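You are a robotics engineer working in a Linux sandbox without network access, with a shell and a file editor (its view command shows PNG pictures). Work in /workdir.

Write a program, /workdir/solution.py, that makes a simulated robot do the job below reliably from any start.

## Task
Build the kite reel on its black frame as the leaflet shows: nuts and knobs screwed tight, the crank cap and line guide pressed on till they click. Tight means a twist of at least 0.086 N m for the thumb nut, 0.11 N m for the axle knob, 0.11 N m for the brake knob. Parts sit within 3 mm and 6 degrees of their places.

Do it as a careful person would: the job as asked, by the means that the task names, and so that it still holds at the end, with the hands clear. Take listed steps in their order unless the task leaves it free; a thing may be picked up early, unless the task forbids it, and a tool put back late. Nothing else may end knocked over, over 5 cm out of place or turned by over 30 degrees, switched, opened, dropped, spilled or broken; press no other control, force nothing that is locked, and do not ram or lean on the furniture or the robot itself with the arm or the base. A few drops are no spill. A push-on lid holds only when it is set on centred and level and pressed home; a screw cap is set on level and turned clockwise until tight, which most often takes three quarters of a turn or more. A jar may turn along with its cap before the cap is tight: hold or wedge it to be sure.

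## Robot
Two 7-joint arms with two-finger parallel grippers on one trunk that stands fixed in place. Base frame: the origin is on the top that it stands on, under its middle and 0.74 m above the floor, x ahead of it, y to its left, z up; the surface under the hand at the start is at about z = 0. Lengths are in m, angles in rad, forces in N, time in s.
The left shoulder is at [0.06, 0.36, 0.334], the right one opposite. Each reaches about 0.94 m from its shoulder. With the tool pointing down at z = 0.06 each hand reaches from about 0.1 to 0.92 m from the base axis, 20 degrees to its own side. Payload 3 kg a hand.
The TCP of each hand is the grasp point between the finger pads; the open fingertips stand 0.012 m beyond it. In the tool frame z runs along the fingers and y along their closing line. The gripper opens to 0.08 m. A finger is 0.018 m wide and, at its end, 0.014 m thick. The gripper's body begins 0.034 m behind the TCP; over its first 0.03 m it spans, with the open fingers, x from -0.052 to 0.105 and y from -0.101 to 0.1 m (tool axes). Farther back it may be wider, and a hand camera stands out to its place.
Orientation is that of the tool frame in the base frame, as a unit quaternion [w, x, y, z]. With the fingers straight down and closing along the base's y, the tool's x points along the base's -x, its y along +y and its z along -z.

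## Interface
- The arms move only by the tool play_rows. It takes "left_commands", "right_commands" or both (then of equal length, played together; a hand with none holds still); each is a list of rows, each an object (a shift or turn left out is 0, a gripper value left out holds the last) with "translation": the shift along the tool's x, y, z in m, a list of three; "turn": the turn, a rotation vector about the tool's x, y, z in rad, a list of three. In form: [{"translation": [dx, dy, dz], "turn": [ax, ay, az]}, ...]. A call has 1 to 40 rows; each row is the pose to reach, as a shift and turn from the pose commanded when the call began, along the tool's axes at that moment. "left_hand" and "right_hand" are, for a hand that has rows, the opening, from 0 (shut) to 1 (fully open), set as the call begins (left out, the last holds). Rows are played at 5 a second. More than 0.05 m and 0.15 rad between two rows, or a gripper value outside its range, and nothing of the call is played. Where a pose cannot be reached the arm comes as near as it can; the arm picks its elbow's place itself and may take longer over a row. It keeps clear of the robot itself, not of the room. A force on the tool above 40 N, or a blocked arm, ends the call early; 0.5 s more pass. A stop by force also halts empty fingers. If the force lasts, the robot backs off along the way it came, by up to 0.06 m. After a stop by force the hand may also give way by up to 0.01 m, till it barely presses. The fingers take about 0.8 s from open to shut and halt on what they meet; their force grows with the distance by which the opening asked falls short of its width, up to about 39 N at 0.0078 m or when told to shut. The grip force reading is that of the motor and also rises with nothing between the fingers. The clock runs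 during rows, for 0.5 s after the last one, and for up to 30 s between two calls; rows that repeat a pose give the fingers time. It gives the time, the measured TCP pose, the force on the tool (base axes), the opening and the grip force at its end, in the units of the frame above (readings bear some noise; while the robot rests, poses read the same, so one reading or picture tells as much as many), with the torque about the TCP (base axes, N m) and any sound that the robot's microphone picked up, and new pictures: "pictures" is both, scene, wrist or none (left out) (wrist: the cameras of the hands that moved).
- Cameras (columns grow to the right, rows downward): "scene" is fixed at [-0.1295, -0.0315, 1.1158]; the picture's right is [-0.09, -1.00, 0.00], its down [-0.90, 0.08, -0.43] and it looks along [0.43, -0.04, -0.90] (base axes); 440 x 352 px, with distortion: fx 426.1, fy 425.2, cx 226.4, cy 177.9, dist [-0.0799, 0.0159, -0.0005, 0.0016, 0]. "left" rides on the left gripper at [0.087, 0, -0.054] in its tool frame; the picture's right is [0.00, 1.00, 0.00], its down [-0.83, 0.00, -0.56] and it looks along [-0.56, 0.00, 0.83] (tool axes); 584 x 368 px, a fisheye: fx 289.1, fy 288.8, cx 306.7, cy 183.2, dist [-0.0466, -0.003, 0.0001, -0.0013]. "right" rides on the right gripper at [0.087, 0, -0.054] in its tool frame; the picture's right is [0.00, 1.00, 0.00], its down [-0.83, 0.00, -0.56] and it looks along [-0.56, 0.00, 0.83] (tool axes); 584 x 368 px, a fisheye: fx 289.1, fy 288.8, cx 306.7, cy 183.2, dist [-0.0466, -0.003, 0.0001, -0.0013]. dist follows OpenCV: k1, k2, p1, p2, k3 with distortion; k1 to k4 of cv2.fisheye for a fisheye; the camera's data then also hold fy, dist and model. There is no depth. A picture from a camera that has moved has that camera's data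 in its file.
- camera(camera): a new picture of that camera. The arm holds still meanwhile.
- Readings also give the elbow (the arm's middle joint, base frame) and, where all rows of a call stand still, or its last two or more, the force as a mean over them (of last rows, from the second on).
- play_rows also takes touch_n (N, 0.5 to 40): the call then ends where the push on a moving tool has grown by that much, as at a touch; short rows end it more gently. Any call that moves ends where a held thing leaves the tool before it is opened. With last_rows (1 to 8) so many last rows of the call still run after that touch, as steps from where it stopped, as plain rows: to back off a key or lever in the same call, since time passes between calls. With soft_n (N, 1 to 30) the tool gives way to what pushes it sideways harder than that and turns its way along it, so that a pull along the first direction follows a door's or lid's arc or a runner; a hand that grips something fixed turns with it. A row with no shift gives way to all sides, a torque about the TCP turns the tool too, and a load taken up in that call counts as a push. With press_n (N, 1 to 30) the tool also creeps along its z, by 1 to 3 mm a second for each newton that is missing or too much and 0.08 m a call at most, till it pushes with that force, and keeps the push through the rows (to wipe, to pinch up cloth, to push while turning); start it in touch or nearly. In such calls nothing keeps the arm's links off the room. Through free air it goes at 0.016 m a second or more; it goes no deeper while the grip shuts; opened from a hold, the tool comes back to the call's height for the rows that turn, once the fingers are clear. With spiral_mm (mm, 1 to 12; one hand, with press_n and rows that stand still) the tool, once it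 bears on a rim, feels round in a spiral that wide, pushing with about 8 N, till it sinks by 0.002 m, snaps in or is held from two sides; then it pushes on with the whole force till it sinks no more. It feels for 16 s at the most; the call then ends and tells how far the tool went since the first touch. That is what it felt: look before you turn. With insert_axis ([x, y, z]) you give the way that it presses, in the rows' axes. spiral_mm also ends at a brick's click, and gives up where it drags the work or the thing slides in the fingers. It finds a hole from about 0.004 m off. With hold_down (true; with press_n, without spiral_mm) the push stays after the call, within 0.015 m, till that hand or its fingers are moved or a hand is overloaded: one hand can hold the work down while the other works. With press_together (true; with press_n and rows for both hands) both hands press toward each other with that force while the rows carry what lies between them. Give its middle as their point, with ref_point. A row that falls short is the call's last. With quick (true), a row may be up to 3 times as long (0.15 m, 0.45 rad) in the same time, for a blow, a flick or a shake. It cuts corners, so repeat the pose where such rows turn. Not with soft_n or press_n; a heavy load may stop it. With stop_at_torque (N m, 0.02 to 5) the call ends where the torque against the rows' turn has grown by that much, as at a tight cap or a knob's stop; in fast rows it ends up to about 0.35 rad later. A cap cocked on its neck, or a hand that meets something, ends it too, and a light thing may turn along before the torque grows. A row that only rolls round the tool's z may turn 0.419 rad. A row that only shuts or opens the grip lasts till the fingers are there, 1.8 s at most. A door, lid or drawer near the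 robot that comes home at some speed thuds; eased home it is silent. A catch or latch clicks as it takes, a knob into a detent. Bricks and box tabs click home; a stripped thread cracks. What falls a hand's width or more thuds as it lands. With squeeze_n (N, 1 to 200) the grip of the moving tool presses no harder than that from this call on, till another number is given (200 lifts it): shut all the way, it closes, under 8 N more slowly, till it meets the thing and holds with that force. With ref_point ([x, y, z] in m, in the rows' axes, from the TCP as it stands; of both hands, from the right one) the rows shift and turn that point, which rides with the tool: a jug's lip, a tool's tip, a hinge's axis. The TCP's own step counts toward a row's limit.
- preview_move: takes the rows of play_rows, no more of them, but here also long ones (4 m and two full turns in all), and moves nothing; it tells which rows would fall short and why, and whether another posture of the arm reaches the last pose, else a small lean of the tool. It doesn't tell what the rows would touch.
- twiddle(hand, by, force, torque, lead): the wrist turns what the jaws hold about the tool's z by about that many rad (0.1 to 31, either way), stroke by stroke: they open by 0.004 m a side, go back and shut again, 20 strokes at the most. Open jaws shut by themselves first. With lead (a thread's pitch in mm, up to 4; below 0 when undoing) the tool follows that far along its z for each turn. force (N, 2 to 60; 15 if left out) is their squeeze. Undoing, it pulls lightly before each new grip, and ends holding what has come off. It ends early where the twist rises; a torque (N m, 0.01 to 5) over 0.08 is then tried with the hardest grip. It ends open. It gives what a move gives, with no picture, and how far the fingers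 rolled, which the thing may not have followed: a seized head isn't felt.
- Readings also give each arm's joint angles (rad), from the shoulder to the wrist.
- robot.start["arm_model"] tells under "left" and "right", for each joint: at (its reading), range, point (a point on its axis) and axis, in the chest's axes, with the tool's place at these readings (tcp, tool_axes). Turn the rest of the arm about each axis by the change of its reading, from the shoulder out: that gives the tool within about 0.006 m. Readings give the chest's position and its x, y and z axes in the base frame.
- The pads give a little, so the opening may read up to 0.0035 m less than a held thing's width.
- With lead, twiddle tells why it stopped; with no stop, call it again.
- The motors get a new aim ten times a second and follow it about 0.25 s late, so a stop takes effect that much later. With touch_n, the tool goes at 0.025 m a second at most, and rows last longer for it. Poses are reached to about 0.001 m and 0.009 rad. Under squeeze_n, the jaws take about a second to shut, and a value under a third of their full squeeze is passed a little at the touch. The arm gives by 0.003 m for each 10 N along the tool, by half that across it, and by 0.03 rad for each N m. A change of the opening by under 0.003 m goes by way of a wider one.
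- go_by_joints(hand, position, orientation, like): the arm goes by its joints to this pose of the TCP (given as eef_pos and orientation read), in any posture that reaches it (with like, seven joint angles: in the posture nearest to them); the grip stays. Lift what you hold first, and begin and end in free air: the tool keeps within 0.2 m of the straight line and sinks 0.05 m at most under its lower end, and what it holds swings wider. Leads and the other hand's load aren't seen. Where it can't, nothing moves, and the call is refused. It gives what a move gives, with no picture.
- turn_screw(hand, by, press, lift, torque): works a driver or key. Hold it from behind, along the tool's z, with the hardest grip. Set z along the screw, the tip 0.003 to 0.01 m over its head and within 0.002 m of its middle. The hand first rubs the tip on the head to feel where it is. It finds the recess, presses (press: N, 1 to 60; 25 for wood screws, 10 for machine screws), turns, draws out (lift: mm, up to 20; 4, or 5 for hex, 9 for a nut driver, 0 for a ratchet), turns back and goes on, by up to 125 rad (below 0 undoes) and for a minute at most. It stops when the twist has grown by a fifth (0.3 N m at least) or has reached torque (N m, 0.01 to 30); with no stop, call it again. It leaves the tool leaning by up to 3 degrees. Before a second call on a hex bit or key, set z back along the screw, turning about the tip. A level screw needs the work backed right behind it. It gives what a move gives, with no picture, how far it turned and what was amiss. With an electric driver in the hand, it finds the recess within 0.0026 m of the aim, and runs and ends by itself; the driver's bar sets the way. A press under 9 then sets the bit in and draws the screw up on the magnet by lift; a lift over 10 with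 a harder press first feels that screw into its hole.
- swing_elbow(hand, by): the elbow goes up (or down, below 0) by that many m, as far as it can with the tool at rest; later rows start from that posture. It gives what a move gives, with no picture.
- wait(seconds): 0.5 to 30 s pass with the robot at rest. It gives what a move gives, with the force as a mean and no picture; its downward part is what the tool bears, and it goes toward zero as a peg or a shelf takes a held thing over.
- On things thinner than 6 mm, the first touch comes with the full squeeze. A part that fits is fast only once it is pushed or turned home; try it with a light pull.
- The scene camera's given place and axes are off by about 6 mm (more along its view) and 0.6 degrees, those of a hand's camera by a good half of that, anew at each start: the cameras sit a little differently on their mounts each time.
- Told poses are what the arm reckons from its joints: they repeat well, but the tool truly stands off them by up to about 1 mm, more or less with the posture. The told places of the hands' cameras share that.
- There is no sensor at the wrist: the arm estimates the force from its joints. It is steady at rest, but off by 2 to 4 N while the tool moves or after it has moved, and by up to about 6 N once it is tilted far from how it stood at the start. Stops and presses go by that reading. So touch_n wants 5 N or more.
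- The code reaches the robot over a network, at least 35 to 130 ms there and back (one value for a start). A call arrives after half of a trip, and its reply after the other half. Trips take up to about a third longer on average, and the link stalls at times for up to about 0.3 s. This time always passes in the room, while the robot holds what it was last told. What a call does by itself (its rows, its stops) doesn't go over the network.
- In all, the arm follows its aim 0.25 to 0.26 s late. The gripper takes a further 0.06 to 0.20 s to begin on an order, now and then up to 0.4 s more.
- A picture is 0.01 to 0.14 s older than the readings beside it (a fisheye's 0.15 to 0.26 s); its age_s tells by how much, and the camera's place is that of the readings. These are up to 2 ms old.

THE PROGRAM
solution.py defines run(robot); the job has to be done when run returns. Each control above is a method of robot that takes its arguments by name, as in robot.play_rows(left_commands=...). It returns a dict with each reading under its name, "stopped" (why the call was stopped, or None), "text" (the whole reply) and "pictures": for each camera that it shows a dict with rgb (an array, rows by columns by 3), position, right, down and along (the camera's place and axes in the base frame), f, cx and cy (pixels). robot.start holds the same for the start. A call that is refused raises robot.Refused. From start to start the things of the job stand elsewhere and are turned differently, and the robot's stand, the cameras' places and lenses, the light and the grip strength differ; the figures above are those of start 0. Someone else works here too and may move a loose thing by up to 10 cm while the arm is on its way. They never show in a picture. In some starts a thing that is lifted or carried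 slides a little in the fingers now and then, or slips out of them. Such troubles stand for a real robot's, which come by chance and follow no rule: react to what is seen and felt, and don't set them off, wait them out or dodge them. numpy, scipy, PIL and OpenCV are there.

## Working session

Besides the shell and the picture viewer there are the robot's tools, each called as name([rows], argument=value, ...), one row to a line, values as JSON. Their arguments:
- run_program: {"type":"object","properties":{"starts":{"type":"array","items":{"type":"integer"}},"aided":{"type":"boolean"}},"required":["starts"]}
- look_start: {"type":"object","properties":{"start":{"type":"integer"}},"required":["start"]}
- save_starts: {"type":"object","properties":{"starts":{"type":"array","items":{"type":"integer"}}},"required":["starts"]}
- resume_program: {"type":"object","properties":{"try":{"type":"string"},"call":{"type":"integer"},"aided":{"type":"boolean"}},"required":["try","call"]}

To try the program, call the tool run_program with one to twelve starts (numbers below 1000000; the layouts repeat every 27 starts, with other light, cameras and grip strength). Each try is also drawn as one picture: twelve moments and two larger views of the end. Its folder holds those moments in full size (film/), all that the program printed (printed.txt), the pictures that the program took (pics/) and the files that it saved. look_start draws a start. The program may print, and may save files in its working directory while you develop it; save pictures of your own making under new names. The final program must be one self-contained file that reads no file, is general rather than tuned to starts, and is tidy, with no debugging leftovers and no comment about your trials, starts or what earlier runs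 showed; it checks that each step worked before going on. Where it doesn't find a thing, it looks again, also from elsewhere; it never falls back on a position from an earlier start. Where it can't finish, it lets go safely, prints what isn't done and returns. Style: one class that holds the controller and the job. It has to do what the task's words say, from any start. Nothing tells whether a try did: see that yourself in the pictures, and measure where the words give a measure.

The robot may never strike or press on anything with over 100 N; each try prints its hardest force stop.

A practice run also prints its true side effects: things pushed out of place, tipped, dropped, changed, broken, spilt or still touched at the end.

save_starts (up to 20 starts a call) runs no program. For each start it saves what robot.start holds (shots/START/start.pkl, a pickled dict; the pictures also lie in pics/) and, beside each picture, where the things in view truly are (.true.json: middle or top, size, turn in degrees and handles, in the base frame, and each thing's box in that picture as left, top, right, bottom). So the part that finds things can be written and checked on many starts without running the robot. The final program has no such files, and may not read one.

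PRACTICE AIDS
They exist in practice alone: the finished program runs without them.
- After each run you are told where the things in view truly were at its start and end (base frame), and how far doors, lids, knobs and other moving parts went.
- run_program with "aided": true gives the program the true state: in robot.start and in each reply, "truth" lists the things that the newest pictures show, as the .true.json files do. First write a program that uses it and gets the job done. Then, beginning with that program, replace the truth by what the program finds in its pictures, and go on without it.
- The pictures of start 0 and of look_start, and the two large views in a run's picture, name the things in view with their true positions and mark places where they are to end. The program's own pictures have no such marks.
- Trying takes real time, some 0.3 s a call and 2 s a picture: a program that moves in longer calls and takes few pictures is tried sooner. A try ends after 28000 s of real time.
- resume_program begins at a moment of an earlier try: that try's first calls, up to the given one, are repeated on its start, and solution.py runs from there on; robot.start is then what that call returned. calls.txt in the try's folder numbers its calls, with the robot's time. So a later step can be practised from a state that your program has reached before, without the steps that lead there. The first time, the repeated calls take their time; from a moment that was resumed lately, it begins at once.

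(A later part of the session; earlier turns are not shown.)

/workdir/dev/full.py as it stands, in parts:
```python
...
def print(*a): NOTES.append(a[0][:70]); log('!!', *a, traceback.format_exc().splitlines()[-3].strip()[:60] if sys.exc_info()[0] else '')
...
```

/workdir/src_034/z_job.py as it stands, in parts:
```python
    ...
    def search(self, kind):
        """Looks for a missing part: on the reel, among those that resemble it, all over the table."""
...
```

```bash
cd /workdir/tools; cat > t10.py <<'E'
import glob,re,os,collections
S=collections.defaultdict(list)
for d in sorted(glob.glob('/workdir/runs/03[134]_*')):
    run=os.path.basename(d); L=open(d+'/log.txt').read().splitlines(); cur=None
    for i,l in enumerate(L):
        if l.startswith('== step'): kind=' '.join(l.split()[2:-3]); cur=None
        if l.startswith('  lower to'):
            if cur is None: cur=[]; S[kind].append(cur)
            cur.append(l.split()[-1])
        if 'spiral_mm' in l and cur is not None: cur.append('S'+re.search(r"spiral_mm': (\d)",l)[1]+(re.search(r'touch: (\[.*?\])',l) or [0,''])[1].replace('0.00','').replace(' ',''))
        if l.startswith('!! Try') and cur is not None: cur.append(run[9:]+l[16:50])
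for k,v in S.items():
    if 'nut' in k: continue
    plain=[c for c in v if not any(x[0]=='S' or ' ' in x for x in c)]
    f=[float(c[0]) for c in plain]; print(k,len(v),min(f),max(f),[c for c in v if c not in plain])
E
python3 t10.py; cd ../runs; sed -n '276,312p' 034_start94/log.txt | grep -v "fit meas" | cut -c1-330; sed -n '232,252p' 034_start106/log.txt | cut -c1-330; sed -n '29,50p' 034_start103/log.txt | cut -c1-200
```

```text
0 spacer 15 41.6 42.9 [['77.4', 'S2[-09,07,-0.0354]', '42.0'], ['78.4', 'S2[-15,12,-0.0364]', '42.2'], ['77.9', 'S2[-1,15,-0.0359]', '41.9'], ['77.8', 'S2[03,-15,-0.0356]', '42.2'], ['77.5', 'S2[-19,-08,-0.0361]', '42.4'], ['78.0', 'S2[-07,-08,-0.0367]', '42.5']]
1 studded flange 15 30.3 31.5 [['77.5', 'S2[-04,-09,-0.0464]', '31.0']]
2 bearing 14 49.0 49.4 [['77.4', 'S2[14,1,-0.027]', '49.2'], ['77.4', 'S2[08,05,-0.0277]', '49.7'], ['76.9', 'S2[-21,03,-0.027]', '49.5'], ['76.9', 'S2[-18,-09,-0.0274]', '49.6'], ['77.2', 'S2[-01,-13,-0.0264]', '50.6'], ['75.8', 'S2[-08,-09,-0.027]', '48.7'], ['76.9', 'S2[-06,-03,-0.027]', '49.0'], ['77.0', 'S2[-07,-03,-0.0268]', '49.9'], ['76.9', 'S2[-03,05,-0.0268]', '49.4']]
3 spool 14 32.1 33.7 []
4 crank flange 14 59.0 60.5 [['77.9', 'S2[-14,09,-0.0181]', '60.0'], ['77.3', 'S2[-14,03,-0.018]', '59.3'], ['77.4', 'S2[02,15,-01]', '59.5']]
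5 bearing 13 72.8 75.0 [['76.8', 'S2[01,16,02]', '73.0'], ['76.5', 'S2[-13,-29,-31]', '73.2'], ['76.6', 'S2[-15,-08,-3]', '73.6'], ['77.0', 'S2[03,-3,-31]', '72.9'], ['76.5', 'S2[-02,2,-3]', '73.8']]
9 axle knob 12 83.5 85.2 [['88.4', 'S2[-2,01,-12]', '83.2'], ['89.6', 'S2[2,-13,-58]', '83.7']]
10 crank grip 12 62.2 62.8 [['104.8', 'S2[-04,-22,-0.0428]', '62.2'], ['102.8', 'S2[06,-03,0.0]', '61.6']]
11 crank cap 12 97.6 102.9 [['103.4', 'S2[02,18,-15]', '97.9'], ['103.5', 'S2[-01,22,-61]', '98.2'], ['103.7', 'S2[01,-01,-01]', '97.9']]
12 brake knob 11 70.5 71.5 [['76.8', 'S2[-21,06,-59]', '70.8'], ['76.4', 'S2[-04,-03,-54]', '71.1'], ['76.8', 'S2[-11,12,-57]', '71.0'], ['76.0', 'S2[14,12,-03]', '70.6', '94 the brake knob does not get tight']]
13 line guide 11 21.0 22.9 [['29.5', 'S2[-04,05,-08]', '22.4'], ['29.8', 'S2[-08,-09,-87]', '22.0']]
== step 12 brake knob #1407 t1970 r2109
 pick brake knob [ 122.66 -459.75   -0.      0.  ] right yaw -60 lean -1.0 open 0.04 #1407 t1970 r2124
    fit find_again [1418, 1422] [-0.14  0.13  0.45  0.  ] 0.71
   #1424 play_rows {'touch_n': 10} [ 124.9 -466.3   21.8] F [-2.0, 2.5, -3.4] T [0.09, 0.24, 0.11] w 0.0404 
  held [ 121.75 -460.87    0.      0.  ] ([0.122, -0.46, 0.011], -130.0) offset [-14.71  -0.    16.8 ] seen 0.0 w 0.0223 #1427 t2015 r2148
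 put aside #1427 t2015 r2148
   #1435 play_rows {'touch_n': 6} [343.5  66.2  22.1] F [2.4, -2.2, 2.0] T [0.19, 0.2, -0.31] w 0.0223 stopped in row 7 (right hand): TOUCH
  post brake post [-0.44  0.06 -0.19  0.  ] #1456 t2060 r2185
 pick brake knob [338.99  57.25   0.     0.  ] left yaw -30 lean 0.0 open 0.04 #1456 t2060 r2185
    fit find_again [1464, 1468] [ 0.46 -0.1  -0.39  0.  ] 0.68
   #1470 play_rows {'touch_n': 10} [340.1  58.6  18.8] F [1.2, -0.9, 2.2] T [-0.13, 0.26, 0.3] w 0.0401 
    fit seen_in_hand [1473] [ 0.04 -0.31  0.    0.  ] 0.48
    in hand [-1.34 -0.61 19.09] (array([-0.27, -0.67,  7.7 ]), 0)
  held [339.77  58.58  -0.     0.  ] ([0.34, 0.058, 0.011], -13.0) offset [ 0.21  0.   19.09] seen [-1.34 -0.61 19.09] w 0.0226 #1475 t2083 r2203
    fit seen_in_hand [1479] [0.37 0.27 0.   0.  ] 0.61
    in hand [-0.74 -0.18 19.09] (array([-0.45, -0.34,  7.4 ]), 0)
   #1486 play_rows {'touch_n': 6} [ 334.  -246.3   95.1] F [0.6, 0.5, 2.4] T [-0.15, 0.17, 0.25] w 0.0226 stopped in row 4 (left hand): TOUCH
  lower to 69.3 foot 76.0
   #1487 play_rows {'press_n': 10, 'spiral_mm': 2} [ 336.3 -244.9   89.7] F [-4.1, -7.0, 10.1] T [-0.13, 0.16, 0.19] w 0.0226 the left tool went since the first touch: [0.0014, 0.0012, -0.0003]
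   #1489 play_rows {'touch_n': 6} [ 336.2 -244.9   89.7] F [-3.0, -8.2, 9.5] T [-0.11, 0.1, 0.22] w 0.0226 
  lower to 69.3 foot 70.6
    fit inspect [1498, 1502] [-0.5   0.23 -1.25  0.  ] 0.73
  fitted brake knob [ 335.33 -245.25   71.25] ([0.335, -0.246, 0.083], [0.072, 0.094], -104.0, 0) #1502 t2125 r2266
   #1512 play_rows {'touch_n': 10} [ 335.6 -245.5   91. ] F [-0.7, -1.2, 2.2] T [-0.11, 0.0, 0.31] w 0.0335 
  twists [-0.09, -0.13, -0.17, 0.02, -0.01, -0.07, 0.04, -0.07, 0.02, -0.07, 0.22, -0.01, 0.14, 0.13, -0.01, 0.0, 0.08, 0.04, 0.1, 0.19, 0.05, 0.19, 0.02, 0.11, 0.0, 0.07, 0.14, 0.1, 0.11, 0.04, 0.14, 0.05, 0.1, 0.05, -0.04, 0.01, 0.04, 0.1, -0.09, 0.05, 0.1] #1635 t2368 r2565
!! Trying again: the brake knob does not get tight. File "solution.py", line 1567, in screw_tight
== step 12 brake knob #1636 t2370 r2566
    fit inspect [1643, 1647] [-0.24 -0.65 -3.33  0.  ] 0.7
  fitted brake knob [ 334.59 -245.14   65.92] ([0.335, -0.246, 0.077], [0.066, 0.088], -103.0, 0) #1647 t2380 r2572
   #1658 play_rows {'touch_n': 10} [ 334.6 -245.5   85.4] F [0.0, 0.5, 2.1] T [-0.17, 0.0, 0.3] w 0.0335 
  twists [0.05, -0.01, 0.1, 0.05, 0.06, 0.0, 0.05, 0.08, 0.22, 0.16, 0.05, 0.07, 0.12, 0.08, 0.04, 0.18, 0.12, 0.08, 0.06, 0.21, 0.01, 0.16, 0.23] #1728 t2500 r2728
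    fit inspect [1734, 1738] [-0.24  0.18 -1.01  0.  ] 0.73
  fitted brake knob [ 334.59 -245.3    64.99] ([0.335, -0.246, 0.077], [0.066, 0.088], -103.0, 0) #1738 t2508 r2733
saved 13 1738
    fit seen_in_hand [1149] [-0.26  0.03  0.    0.  ] 0.87
    in hand [ 0.75  0.35 18.59] (array([ 0.2 , -0.57, 10.7 ]), 0)
   #1158 play_rows {'touch_n': 6} [371.3 -40.3  87.1] F [-0.4, 0.1, 1.1] T [0.02, 0.07, -0.08] w 0.0175 stopped in row 7 (left hand): TOUCH
  lower to 65.9 foot 68.5
    fit inspect [1167, 1171] [-0.48 -0.08 -0.13  0.  ] 0.75
  fitted thumb nut [371.76 -41.62  68.87] ([0.371, -0.041, 0.077], [0.069, 0.086], -145.0, 0) #1171 t1564 r1528
   #1182 play_rows {'touch_n': 10} [371.6 -42.1  87. ] F [-0.2, 1.3, 0.5] T [-0.13, 0.21, -0.16] w 0.0265 
  twists [0.11, 0.06, 0.06, -0.1, -0.14, -0.1, -0.12, -0.08, -0.03, -0.04, -0.02, 0.15, 0.09, -0.11, 0.1, -0.04, 0.13, -0.05, 0.08, -0.02, 0.09, -0.13, -0.18, -0.11, -0.04, 0.3, 0.32, 0.36, 0.05, 0.12, 0.37] #1276 t1752 r1831
    fit inspect [1282, 1286] [ 1.1  -0.46  3.16  0.  ] 0.49
  fitted thumb nut [374.34 -42.99  67.16] ([0.372, -0.045, 0.072], [0.064, 0.081], 177.0, 0) #1286 t1760 r1837
!! Trying again: the thumb nut is not screwed down. File "solution.py", line 1848, in fit_part
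== step 8 thumb nut #1287 t1761 r1837
    fit measure_reel [1294] [-0.16  0.23 -0.41 -4.56] 0.76
  reel right [335.28 -59.42] 81.7 [([0.334, -0.059, 0.052], -158.0), ([0.334, -0.059, 0.083], 81.0)] #1294 t1774 r1846
    fit inspect [1305, 1309] [-0.52 -0.34  0.05  0.  ] 0.71
  fitted thumb nut [372.12 -44.92  64.05] ([0.372, -0.045, 0.072], [0.064, 0.081], 177.0, 0) #1309 t1796 r1858
   #1320 play_rows {'touch_n': 10} [373.  -44.8  82.5] F [0.2, 0.7, 0.9] T [-0.05, 0.3, -0.19] w 0.027 
  twists [0.05, 0.13, 0.09, 0.22, 0.11] #1336 t1834 r1903
    fit inspect [1342, 1346] [0.19 0.23 0.19 0.  ] 0.73
  fitted thumb nut [372.83 -47.36  64.19] ([0.372, -0.047, 0.072], [0.064, 0.081], 170.0, 0) #1346 t1842 r1909
saved 9 1346
== step 1 studded flange #201 t279 r234
    fit measure_post [212, 216] [-0.1  -0.13  0.29  0.  ] 0.59
    fit measure_post [212, 216] [ 0.4  -0.13  0.33  0.  ] 0.59
    fit measure_post [212, 216] [-0.59 -0.13  0.26  0.  ] 0.57
  post axle [-0.1  -0.13  0.29  0.  ] #216 t299 r244
 pick studded flange [377.42 377.35   0.   910.  ] left yaw -8 lean 0.0 open 0.041 #216 t299 r244
    fit find_again [224, 228] [-0.09  0.03 -0.54 -4.95] 0.8
   #234 play_rows {'touch_n': 10} [376.8 377.5  24.3] F [-1.6, 1.2, 0.4] T [-0.07, -0.13, 0.04] w 0.041 
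    fit seen_in_hand [237] [ 0.38 -0.38  0.    0.  ] 0.65
    in hand [ 0.19 -0.33 24.84] (array([-0.13,  0.53,  2.3 ]), 0)
!! Trying again: the studded flange slipped out of the fingers. File "solution.py", line 476, in after_move
== step 1 studded flange #242 t329 r262
  RESTS [248, 254, 261] studded flange [377.44 375.42   0.  ] [0. 0. 0.] 0.52 ([0.378, 0.376, 0.022], -98.0, 0) #261 t361 r281
    fit measure_post [269, 273] [-0.4   0.32  0.52  0.  ] 0.64
    fit measure_post [269, 273] [0.11 0.31 0.5  0.  ] 0.64
    fit measure_post [269, 273] [ 0.2  -0.22  0.42  0.  ] 0.64
  post axle [-0.39  0.31  0.5   0.  ] #273 t375 r289
 pick studded flange [377.44 375.42   0.   910.  ] left yaw 52 lean 0.0 open 0.041 #273 t375 r289
    fit find_again [281, 285] [ 0.09  0.12 -0.45 -5.3 ] 0.8
   #293 play_rows {'touch_n': 10} [377.7 375.6  24.3] F [-0.3, 0.5, 1.8] T [-0.18, -0.11, 0.0] w 0.041 
    fit seen_in_hand [296] [-0.48 -0.43  0.    0.  ] 0.53
    in hand [-0.79 -0.06 24.64] (array([-0.58, -0.07,  2.2 ]), 0)
```

```bash
cd /workdir; ls; ls src tools dev; wc -l src/*; cat src/a_head* src/b_shapes* src/c_robot* src/d_geom* src/e_kin* src/c_job*
```

```text
dev
pics
runs
shots
solution.py
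src
src_033
src_034
start0
tools
view
dev:
collect.py
conf.py
exp1.py
exp2.py
exp3.py
exp4.py
full.py
layouts.pkl
poses.pkl
probe.py
proxy.py
survey.py
truth0.pkl
truths.pkl

src:
a_head.py
b_shapes.py
c_job.py
c_robot.py
d_geom.py
e_kin.py
k_class.py
m_motion.py
v_vision.py
w_find.py
x_plan.py
x_skills.py
z_job.py

tools:
_a.py
att.py
base.py
build.py
caltest.py
cam.py
colstat.py
crops.py
dims.py
drops.py
e1.py
e2.py
e3.py
e4.py
ed.py
fdims.py
g1.txt
g2.txt
geo.py
gj.py
hits.pkl
hits.py
hits2.py
hits3.py
jseq.py
kin.py
lay.py
mc.py
mkviews.py
mont.py
off.py
pdims.py
pic.py
plantest.py
posttest.py
refs.py
seq.py
side.py
slides.py
st.py
sv.py
t1.py
t10.py
t2.py
t3.py
t4.py
t5.py
t6.py
t7.py
t8.py
t9.py
trace.py
truth.py
tz.py
vt.py
    19 src/a_head.py
    33 src/b_shapes.py
    70 src/c_job.py
    33 src/c_robot.py
   192 src/d_geom.py
    82 src/e_kin.py
    21 src/k_class.py
   219 src/m_motion.py
   158 src/v_vision.py
   235 src/w_find.py
   163 src/x_plan.py
   416 src/x_skills.py
   295 src/z_job.py
  1936 total
"""Builds the kite reel on its frame with two arms, guided by the two hand cameras.

The hands survey the table, calibrate their cameras on the frame and then fit the parts in the
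leaflet's order. Every part is found again just before it is gripped, measured in the fingers,
and checked by touch and by sight once it is in place. Lengths are in m and angles in rad.
"""
from itertools import chain, combinations, islice, permutations, product
from types import SimpleNamespace

import cv2
import numpy as np
from scipy import ndimage
from scipy.spatial import cKDTree
from scipy.spatial.transform import Rotation

SIDE = {"left": 1.0, "right": -1.0}
OTHER = {"left": "right", "right": "left"}
UP = np.array([0.0, 0.0, 1.0])

# Shapes are lists of upright solids (x, y, a, b, bottom, top), given in mm: a box with half
# sides a and b, or a cylinder of radius a where b is 0. A negative a marks an opening or a
# ring on a top face.
STUD_RADIUS, CRANK_RADIUS = 0.0402, 0.0575
STUD_ANGLES = np.radians([60.0, 180.0, 300.0])
STUDS = [(1000 * STUD_RADIUS * np.cos(a), 1000 * STUD_RADIUS * np.sin(a)) for a in STUD_ANGLES]
SHAPES = {name: np.array(solids) / 1000 for name, solids in {
    "jig": [(0, -47.2, 31.7, 171.8, 0, 6.1), (0, 110.8, 11.8, 2.8, 6.1, 18.3)]
    + [(x, y, 3.5, 0, 6.1, 6.9) for x in (-24, 24) for y in (-210.1, 116.1)]
    + [(x, y, 4.4, 15, 6.1, 18.3) for x in (-20.1, 20.1) for y in (-75, 80.1)],
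    "bar": [(0, -47, 14, 153, 6, 20), (0, -148, 12, 52, 6, 31)],
    "axle": [(0, 0, 4, 0, 20, 78.4), (0, 0, 3, 0, 78.4, 88.9)],
    "brake post": [(0, -86.1, 8, 0, 20, 65.2), (0, -86.1, 3, 0, 65.2, 76.3)],
    "socket": [(0, 92.1, 9.5, 7.7, 20, 31.3), (0, 92.1, -6.2, -4.2, 31.4, 31.4)],
    "stand": [(0, 0, 19, 19, 0, 18)],
    "leaflet": [(2 + z * 0.45, 0, 4, 212, 0, z + 8) for z in range(0, 270, 10)],
    "unseen": [(650, 100, 290, 600, 0, 270)],
    "spacer": [(0, 0, 10.9, 0, 0.5, 9.7), (0, 0, -4.4, 0, 9.8, 9.8)],
    "bearing": [(0, 0, 10.9, 0, 0, 6.5)] + [(0, 0, -r, 0, 7.7, 7.7) for r in (8.5, 6.7, 4.2)],
    "studded flange": [(0, 0, 69.7, 0, 0, 4.2), (0, 0, 16.9, 0, 4.2, 21.9), (0, 0, -11.4, 0, 22, 22)]
    + [(x, y, 2.5, 0, 4.2, 43.2) for x, y in STUDS],
    "spool": [(0, 0, 58.1, 0, 1.4, 26.2), (0, 0, -43.8, 0, 26.3, 26.3)],
    "crank flange": [(0, 0, 69.7, 0, 0, 3.9), (0, 0, 16.8, 0, 3.9, 15.7), (0, 0, -11.3, 0, 15.8, 15.8),
                     (1000 * CRANK_RADIUS, 0, 3.4, 0, 3.9, 46.2)]
    + [(x, y, -3, 0, 4, 4) for x, y in STUDS],
    "thumb nut": [(0, 0, 9.6, 0, 0.8, 10.8), (0, 0, 9, 0, 10.8, 15.9)],
    "axle knob": [(0, 0, 15, 0, 0.6, 12.3), (0, 0, 14.5, 0, 12.3, 19.2)],
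    "crank grip": [(0, 0, 9.9, 0, 0.8, 33.6), (0, 0, -4.4, 0, 33.7, 33.7)],
    "crank cap": [(0, 0, 7.8, 0, 0.5, 11.1)],
    "brake knob": [(0, 0, 20, 0, 1.2, 2.6), (0, 0, 12, 0, 2.6, 12.4), (0, 0, 11.5, 0, 12.4, 21.1)],
    "line guide": [(0, 0, 5.5, 4, 1.1, 10.6), (0, 0, 10.5, 5.4, 10.6, 39.1)],
}.items()}


# The arm: offsets from joint to joint, and balls (x, y, z, radius) that cover each link.
SHOULDER = np.array([0.06, 0.36, 0.334])
LINKS = np.array([[0, 0, 0], [0, 0, 0], [0, 0, 0.316], [0.0825, 0, 0], [-0.0825, 0, 0.384],
                  [0, 0, 0], [-0.088, 0, 0]])
TOOL_LENGTH = 0.207
LINK_BALLS = {link: np.array(balls) / 1000 for link, balls in {
    1: [(0, 55, 0, 65), (0, -55, 0, 65), (0, 0, 90, 62), (0, 0, 160, 60), (0, 0, 230, 60)],
    3: [(0, 55, 0, 58), (0, -55, 0, 58)],
    4: [(0, 0, -310, 60), (0, 0, -250, 60), (0, 30, -200, 55), (0, 75, -150, 35),
        (0, 80, -100, 35), (0, 80, -50, 40), (0, 65, 0, 55)],
    5: [(0, 0, 0, 50)],
    6: [(0, 0, -250, 48), (0, 0, -200, 48), (0, 0, -140, 48), (0, 60, -125, 30), (0, -60, -125, 30),
        (0, -70, -65, 36), (0, -35, -67, 38), (-12, 0, -67, 42), (0, 35, -67, 38), (0, 70, -65, 36),
        (87, 0, -56, 21), (55, 0, -75, 12), (0, 30, -10, 24), (0, -30, -10, 24)],
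}.items()}
RADII = np.concatenate([balls[:, 3] for balls in LINK_BALLS.values()])
UPPER_ARM, FOREARM, WRIST, GRIPPER, FINGERS = 0, 5, 14, 20, 27
TRUNK = np.array(
    [(x, side * (360 + y), z, radius) for side in (1, -1) for x, y, z, radius in (
        (60, 0, 30, 75), (60, 0, 90, 70), (60, 0, 150, 62), (60, 0, 210, 62), (60, 0, 270, 65),
        (-20, 35, 20, 65), (-20, -35, 20, 65), (-20, 0, 70, 65))]
    + [(0, 0, 30, 55), (0, 0, 80, 55), (40, 0, 110, 35)]
    + [(-20 - z / 20, 0, z, 30) for z in range(150, 1000, 50)]) / 1000
PARKED = np.array([-1.1, -0.3, 0.0, 2.2, 0.0, 1.24, -0.3])
JOINT_MARGINS = np.array([0.04, 0.04, 0.04, 0.11, 0.04, 0.04])
FINGERTIP, FULL_OPENING, ARM_MARGIN = 0.012, 0.08, 0.045
BASE_RADII, BASE_HEIGHT = np.array([0.1] * 5 + [0.093] * 2), 0.172
CAMERA_PITCH, LENS_CIRCLE = -0.5982, 1.0

# How far a camera may sit off its told place and axes, and how far a view may err through the arm.
MOUNT_SPREAD = np.array([0.003, 0.003, 0.005, 0.006, 0.006, 0.006])
ARM_SPREAD = np.array([0.0005, 0.0005, 0.0007, 0.004, 0.004, 0.004])

def rot(axis, angle):
    """Rotation matrices about the x (0), y (1) or z (2) axis."""
    angle = np.asarray(angle, float)
    i, j = (axis + 1) % 3, (axis + 2) % 3
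    matrix = np.zeros(angle.shape + (3, 3))
    matrix[..., axis, axis] = 1
    matrix[..., i, i] = matrix[..., j, j] = np.cos(angle)
    matrix[..., j, i], matrix[..., i, j] = np.sin(angle), -np.sin(angle)
    return matrix


def wrap(angle, period=2 * np.pi):
    return (angle + period / 2) % period - period / 2


def heading(yaw):
    return np.array([np.cos(yaw), np.sin(yaw), 0.0])


def tool_axes(yaw, lean=0.0):
    """The tool pointing down with its camera looking along yaw; lean swings the tips that way."""
    return rot(2, yaw) @ rot(1, -lean) @ np.diag([-1.0, 1.0, -1.0])


def tool_yaw(axes):
    return np.arctan2(-axes[0, 1], axes[1, 1])


def make_pose(position, yaw=0.0):
    """A pose is (x, y, z, yaw, tilt about x, tilt about y)."""
    return np.r_[position, yaw, 0.0, 0.0]


def pose_axes(pose):
    return rot(2, pose[..., 3]) @ rot(0, pose[..., 4]) @ rot(1, pose[..., 5])


def toppled(pose):
    return bool(pose_axes(pose)[2, 2] < 0.7)


def part_depth(kind, axes):
    """How far below the middle of its foot a part with these axes reaches."""
    _, _, a, b, bottom, top = grown(SHAPES[kind], 0.0).T
    side = np.where(b > 0, a * abs(axes[2, 0]) + b * abs(axes[2, 1]), a * np.hypot(*axes[2, :2]))
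    return max(0.0, (side - np.minimum(bottom * axes[2, 2], top * axes[2, 2])).max())


def resting_pose(kind, middle, angles):
    """The pose of a part that rests at these angles with its middle over this spot."""
    axes = pose_axes(np.r_[middle, angles])
    return np.r_[middle[:2] - axes[:2, 2] * HEIGHT[kind] / 2, middle[2] + part_depth(kind, axes), angles]


def middle_of(part):
    return part.pose[:3] + pose_axes(part.pose)[:, 2] * HEIGHT[part.kind] / 2


def floor_of(part):
    return part.pose[2] - part_depth(part.kind, pose_axes(part.pose))


def fallen(part):
    """Whether a loose part does not stand upright on the table."""
    return toppled(part.pose) or floor_of(part) > 0.01


def pose_grid(pose, shift, step, turn=0.0, turn_step=1.0):
    """Poses on a grid round this one, which is the middle entry."""
    shifts = np.arange(-round(shift / step), round(shift / step) + 1) * step
    turns = np.arange(-round(turn / turn_step), round(turn / turn_step) + 1) * turn_step
    grid = np.meshgrid(shifts, shifts, 0.0, turns, 0.0, 0.0, indexing="ij")
    return pose + np.stack(grid, -1).reshape(-1, 6)


def grown(solids, margin):
    solids = solids[solids[:, 2] > 0]
    return solids + margin * np.c_[np.zeros((len(solids), 2)), np.ones(len(solids)),
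                                   solids[:, 3] > 0, -np.ones(len(solids)), np.ones(len(solids))]


def moved(solids, x=0.0, y=0.0, z=0.0):
    return solids + [x, y, 0, 0, z, z]


def hand_solids(opening):
    """The gripper as boxes in the tool's frame: fingertips, finger roots, body, fitting, camera."""
    gap = opening / 2
    fingers = [(0, side * (gap + middle), width, thickness, back, front) for side in (-1, 1)
               for middle, width, thickness, back, front in
               ((0.007, 0.009, 0.007, -0.012, 0.012), (0.014, 0.0105, 0.012, -0.034, -0.012))]
    return np.array(fingers + [(0, 0, 0.024, 0.1, -0.1, -0.034), (0, 0, 0.033, 0.103, -0.1, -0.05),
                               (-0.04, 0, 0.012, 0.018, -0.085, -0.046),
                               (0.087, 0, 0.018, 0.014, -0.075, -0.036)])


def hand_depth(axes):
    """How far below the TCP the gripper's lowest corner lies."""
    x, _, a, _, _, front = hand_solids(0.0).T
    return (a * abs(axes[2, 0]) - x * axes[2, 0] - front * axes[2, 2]).max()


def edges_of(solids, eye):
    """Points and tangents along the rings, and along the solids' outlines as seen from the eye."""
    points, tangents = [], []

    def line(start, end):
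        start, end = np.array(start), np.array(end)
        count = int(np.clip(np.linalg.norm(end - start) / 0.00151, 2, 30))
        points.append(start + (np.arange(count)[:, None] + 0.5) / count * (end - start))
        tangents.append(np.tile((end - start) / np.linalg.norm(end - start), (count, 1)))

    def arc(x, y, z, radius, first, last):
        count = 2 + int(np.clip(radius / 0.0012, 2, 20) * (last - first))
        angles = first + (np.arange(count) + 0.5) / count * (last - first)
        points.append(np.c_[x + radius * np.cos(angles), y + radius * np.sin(angles), 0 * angles + z])
        tangents.append(np.c_[-np.sin(angles), np.cos(angles), 0 * angles])

    for x, y, a, b, bottom, top in solids:
        ends = (bottom, eye[2] < bottom), (top, eye[2] > top)
        if b:
            corners = [(x - a, y - b), (x + a, y - b), (x + a, y + b), (x - a, y + b)]
            facing = [eye[0] < x - a, eye[1] < y - b, eye[0] > x + a, eye[1] > y + b]
            for k, corner in enumerate(corners):
                for z in (z for z, in_view in ends if in_view != facing[k]):
                    line((*corners[k - 1], z), (*corner, z))
                if a > 0 and facing[k] != facing[(k + 1) % 4]:
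                    line((*corner, bottom), (*corner, top))
        elif a < 0:
            arc(x, y, top, -a, 0.0, 2 * np.pi)
        else:
            towards = np.arctan2(eye[1] - y, eye[0] - x)
            half = np.arccos(min(1.0, a / (np.hypot(eye[0] - x, eye[1] - y) + 1e-9)))
            near, far = (towards - half, towards + half), (towards + half, towards - half + 2 * np.pi)
            for z, in_view in ends:
                arc(x, y, z, a, *(far if in_view else near))
            for angle in (towards - half, towards + half):
                flank = x + a * np.cos(angle), y + a * np.sin(angle)
                line((*flank, bottom), (*flank, top))
    return np.vstack(points), np.vstack(tangents)


def hidden(points, eye, solids):
    """Which points have one of the solids between them and the eye."""
    x, y, a, b, bottom, top = grown(solids, -0.0002).T
    start = points[..., None, :] - np.c_[x, y, (bottom + top) / 2]
    way = (eye - points)[..., None, :] + 1e-12
    half = np.c_[a, np.where(b > 0, b, a), (top - bottom) / 2]
    first, second = (-half - start) / way, (half - start) / way
    enter, leave = np.minimum(first, second).max(-1), np.maximum(first, second).min(-1)
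    length = (way[..., :2] ** 2).sum(-1)
    nearest = -(start[..., :2] * way[..., :2]).sum(-1) / length
    miss = ((start[..., :2] + nearest[..., None] * way[..., :2]) ** 2).sum(-1)
    chord = np.sqrt(np.maximum(a * a - miss, 0) / length)
    enter = np.where(b > 0, enter, np.maximum(enter, nearest - chord))
    leave = np.where(b > 0, leave, np.minimum(leave, nearest + chord))
    return (np.maximum(enter, 0) < np.minimum(leave, 1)).any(-1)



def tones_of(image):
    logs = np.log(image + 6)
    return np.dstack([logs[..., 0] - logs[..., 1], logs[..., 2] - logs[..., 1], logs[..., 1]])


def name_colours(tones, wood):
    """Each pixel's colour, as an index into PALETTE, and its lightness beside the table's wood."""
    woody = (np.abs(tones - wood) < [0.2, 0.23, 1.0]).all(-1)
    tones = tones - (np.median(tones[woody], axis=0) if woody.sum() > 500 else wood)
    colours = (tones[..., :2] @ PALETTE.T - (PALETTE ** 2).sum(1) / 2).argmax(-1)
    colours[(colours == WOOD) & (tones[..., 1] > 0.08) & (tones[..., 2] < -0.4)] = BROWN
    return colours, tones[..., 2]


def blobs_in(mask, least):
    """The mask's blobs that are at least so many pixels thick, each with a roomy box round it."""
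    solid = ndimage.binary_opening(ndimage.binary_fill_holes(mask), np.ones((least, least)))
    labels = ndimage.label(solid)[0]
    for label, box in enumerate(ndimage.find_objects(labels), 1):
        pads = [6 + (span.stop - span.start) // 3 for span in box]
        box = tuple(slice(max(0, span.start - pad), span.stop + pad) for span, pad in zip(box, pads))
        yield box, labels[box] == label


def thing(kind, pose, state, **more):
    return SimpleNamespace(kind=kind, pose=pose, state=state, **more)


def distance(first, second):
    """The distance between two places or poses as seen from above."""
    return np.linalg.norm(first[:2] - second[:2])


def top_points(solids, step=0.004):
    """Points that cover the top faces of the solids."""
    points = []
    for x, y, a, b, _, top in solids[solids[:, 2] > 0]:
        across, along = np.meshgrid(*(np.linspace(-1, 1, int(2 * half / step) + 3)
                                      for half in (a, b or a)))
        shrink = 1.0 if b else np.maximum(1.0, np.hypot(across, along))
        points.append(np.c_[(x + a * across / shrink).ravel(),
                            (y + (b or a) * along / shrink).ravel(), np.full(across.size, top)])
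    return np.vstack(points)


def joint_frames(hand, joints):
    """The place and axes of each joint's frame; the last one is the tool's."""
    joints = np.asarray(joints, float)
    place = np.broadcast_to(SHOULDER * [1, SIDE[hand], 1], joints.shape[:-1] + (3,))
    axes, frames = np.eye(3), []
    for k in range(7):
        place = place + axes @ LINKS[k]
        axes = axes @ (rot(1, joints[..., k]) if k % 2 else rot(2, -SIDE[hand] * joints[..., k]))
        frames.append((place, axes))
    return frames[:6] + [(place + TOOL_LENGTH * axes[..., 2], axes)]


def arm_balls(hand, joints):
    frames = joint_frames(hand, joints)
    return np.concatenate([frames[k][0][..., None, :] + balls[:, :3] @ frames[k][1].swapaxes(-1, -2)
                           for k, balls in LINK_BALLS.items()], -2)


def ball_gap(centres, radii, other_centres, other_radii):
    distances = np.linalg.norm(centres[..., :, None, :] - other_centres[..., None, :, :], axis=-1)
    return (distances - radii[:, None] - other_radii).min((-1, -2))


def shoulder_distance(hand, places):
    return np.hypot(places[..., 0] - SHOULDER[0], places[..., 1] - SIDE[hand] * SHOULDER[1])


def strain(hand, places):
    """How far these places lie outside the ring in which the hand easily points down at the table."""
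    return np.maximum(np.abs(shoulder_distance(hand, places) - 0.56) - 0.19, 0)


def rest_posture(hand, work):
    """The arm's rest while the other works there; close by, the shoulder turns its narrow side to it."""
    ahead, across = work[0] - SHOULDER[0], SHOULDER[1] - SIDE[hand] * work[1]
    if np.hypot(ahead, across) > 0.3:
        return PARKED
    facing = np.arctan2(across, ahead)
    swing = wrap(facing + 1.1, np.pi) - 1.1
    return np.array([swing, -0.15 * np.cos(facing - swing), -1.4 - swing, 1.9, 0.0, 1.24, -0.3])


def postures(hand, position, axes, rolls):
    """Closed-form inverse kinematics: four postures for each angle of the last joint."""
    sense = -SIDE[hand]
    rolls = np.repeat(rolls, 4)
    wrist_way, shoulder_way = np.resize([1, 1, -1, -1], len(rolls)), np.resize([1, -1], len(rolls))
    flange = axes @ rot(2, -sense * rolls)
    wrist = position - TOOL_LENGTH * axes[:, 2] - flange @ LINKS[6]
    reach = SHOULDER * [1, SIDE[hand], 1] - wrist
    upper, fore = LINKS[2] + LINKS[3], LINKS[4]
    lengths = np.linalg.norm(upper), np.linalg.norm(fore)
    with np.errstate(invalid="ignore"):
        elbow = (np.arccos(((reach ** 2).sum(1) - upper @ upper - fore @ fore) / 2 / np.prod(lengths))
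                 + np.arctan2(upper[0], upper[2]) - np.arctan2(fore[0], fore[2]))
        from_elbow = -rot(1, -elbow) @ upper - fore
        from_flange = np.einsum("nij,ni->nj", flange, reach)
        bend = (wrist_way * np.arccos(from_elbow[:, 2] / np.hypot(*from_flange[:, ::2].T))
                - np.arctan2(from_flange[:, 0], from_flange[:, 2]))
    bend = wrap(bend - 1.3) + 1.3
    from_wrist = np.einsum("nij,nj->ni", rot(1, bend), from_flange)
    twist = wrap(np.arctan2(from_elbow[:, 1], from_elbow[:, 0])
                 - np.arctan2(from_wrist[:, 1], from_wrist[:, 0]))
    arm = flange @ rot(1, -bend) @ rot(2, -twist) @ rot(1, -elbow)
    return np.c_[sense * np.arctan2(shoulder_way * arm[:, 1, 2], shoulder_way * arm[:, 0, 2]),
                 shoulder_way * np.arccos(np.clip(arm[:, 2, 2], -1, 1)),
                 sense * np.arctan2(shoulder_way * arm[:, 2, 1], -shoulder_way * arm[:, 2, 0]),
                 elbow, sense * twist, bend, rolls]

INSPECTION_HEIGHT, TRAVEL_HEIGHT, SURVEY_HEIGHT = 0.135, 0.17, 0.33
STATIONS = ((0.3, 0.65), (0.42, 0.45), (0.38, 0.2), (0.28, 0.05), (0.3, -0.2))
SURVEY = ((0.36, 0.58, 0), (0.33, 0.08, 0), (0.24, 0.14, np.pi), (0.36, 0.1, np.pi), (0.46, 0.36, np.pi),
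          (0.33, 0.64, np.pi))
OUTLOOKS = ((0.0, 0.07), (0.0, 0.11), (0.05, 0.09), (0.0, 0.16), (0.1, 0.11), (0.08, 0.16))
LEAST_ROOM_AHEAD = 0.63

# Colours are (log red/green, log blue/green), counted from the table's wood.
WOOD, GREY, RED, YELLOW, ORANGE, TEAL, BLUE, GREEN, BROWN = range(9)
PALETTE = np.array([(0, 0), (-0.22, 0.38), (0.8, 0.31), (-0.04, -0.8), (0.44, -0.43), (-0.9, 0.3),
                    (-0.75, 0.9), (-0.7, -0.38)], np.float32)
COLOURS = {"spacer": GREY, "studded flange": BLUE, "bearing": GREY, "spool": GREY, "crank flange": RED,
           "thumb nut": YELLOW, "axle knob": GREY, "crank grip": GREY, "crank cap": GREEN,
           "brake knob": ORANGE, "line guide": TEAL}
BLACK_KINDS, RINGS = ("axle knob", "crank grip"), ("spacer", "bearing")
CELL = 0.004
TABLE_GRID = np.stack(np.meshgrid(np.arange(-0.1, 0.9, CELL), np.arange(-1, 1, CELL), 0.0,
                                  indexing="ij"), -1)[:, :, 0]
TABLE_MIDDLE = TABLE_GRID[(np.abs(TABLE_GRID - [0.33, 0, 0]) < [0.17, 0.45, 1]).all(-1)]
FRAME_KINDS = ("jig", "bar", "axle", "brake post", "socket")
FRAME_FLOORS = (0.006, 0.02, 0.031)
SYMMETRY = {"studded flange": 2 * np.pi / 3, "crank flange": 2 * np.pi, "line guide": np.pi}
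RADIUS = {kind: solids[:, 2].max() for kind, solids in SHAPES.items()}
HEIGHT = {kind: solids[:, 5].max() for kind, solids in SHAPES.items()}

# A grip is the part's width there and the fingertips' height over its foot.
GRIPS = {"spacer": (0.022, 0.002), "studded flange": (0.034, 0.013), "bearing": (0.022, 0.003),
         "spool": (0.015, 0.015), "crank flange": (0.034, 0.006), "thumb nut": (0.019, 0.006),
         "axle knob": (0.03, 0.007), "crank grip": (0.02, 0.018), "crank cap": (0.016, 0.003),
         "brake knob": (0.026, 0.007), "line guide": (0.022, 0.013)}
SPOOL_WALL = 0.0502
LARGE = ("studded flange", "spool", "crank flange")
TALL = ("crank grip", "line guide")
BLIND_HOLED = ("thumb nut", "axle knob", "crank cap", "brake knob")
LYING = {"brake knob": [(2.0, 0.0)], "line guide": [(np.pi / 2, 0.0), (0.0, np.pi / 2)]}
YAWS = np.arange(-12, 12) * np.pi / 12
LEANS = (0.0, -0.2, 0.2, -0.35, 0.35, 0.42, -0.5, -0.6, -0.7, -0.8, -0.9, -1.0)
RIGHTING_LEANS = (0.42, -0.9)
# A grip may be off the part's middle: back along the pads, or so far aside that one finger sweeps it in.
SHIFTS = ((0.0, 0), (0.005, 0), (-0.005, 0), (0.0, -1), (0.0, 1))
PRESSED = ("crank cap", "line guide")

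# A post is its place beside the axle, whether it turns with the reel, and its shape.
POSTS = {"axle": ((0.0, 0.0), False, SHAPES["axle"]),
         "brake post": ((0.0, -0.0861), False, moved(SHAPES["brake post"], y=0.0861)),
         "socket": ((0.0, 0.0921), False, moved(SHAPES["socket"], y=-0.0921)),
         "studs": ((0.0, 0.0), True, np.vstack([SHAPES["axle"], moved(SHAPES["studded flange"][3:], z=0.03)])),
         "pin": ((CRANK_RADIUS, 0.0), True, np.array([[0, 0, 0.0034, 0, 0.064, 0.106]])),
         **{f"stud {k + 1}": (np.array(stud) / 1000, True, np.array([[0, 0, 0.0025, 0, 0.064, 0.0732]]))
            for k, stud in enumerate(STUDS)}}

# The leaflet's steps: the part, its post, and the height of its foot when it is let go and when home.
STEPS = [SimpleNamespace(kind=kind, post=post, let_go=let_go, seat=seat) for kind, post, let_go, seat in (
    ("spacer", "axle", 0.045, 0.02), ("studded flange", "axle", 0.032, 0.03),
    ("bearing", "axle", 0.049, 0.046), ("spool", "studs", 0.034, 0.034),
    ("crank flange", "studs", 0.06, 0.06), ("bearing", "axle", 0.073, 0.07),
    ("thumb nut", "stud 1", 0.069, 0.064), ("thumb nut", "stud 2", 0.069, 0.064),
    ("thumb nut", "stud 3", 0.069, 0.064), ("axle knob", "axle", 0.0845, 0.078),
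    ("crank grip", "pin", 0.064, 0.064), ("crank cap", "pin", 0.1005, 0.099),
    ("brake knob", "brake post", 0.0725, 0.066), ("line guide", "socket", 0.025, 0.022))]
COUNT = {kind: sum(step.kind == kind for step in STEPS) for kind in COLOURS}

# A screw has a pitch, a twist to reach, the squeeze that can give it, and the angle of one stroke.
SCREWS = {"thumb nut": (0.0008, 0.086, 20.0, 1.5), "axle knob": (0.001, 0.11, 24.0, 3.6),
          "brake knob": (0.001, 0.11, 28.0, 3.6)}
THREAD_TURN = 12 * np.pi

# The reel is built with its crank over the frame's bar, so that pressing the cap on cannot tip it.
BUILDING_YAW, FINAL_YAW = 1.75, np.pi
```

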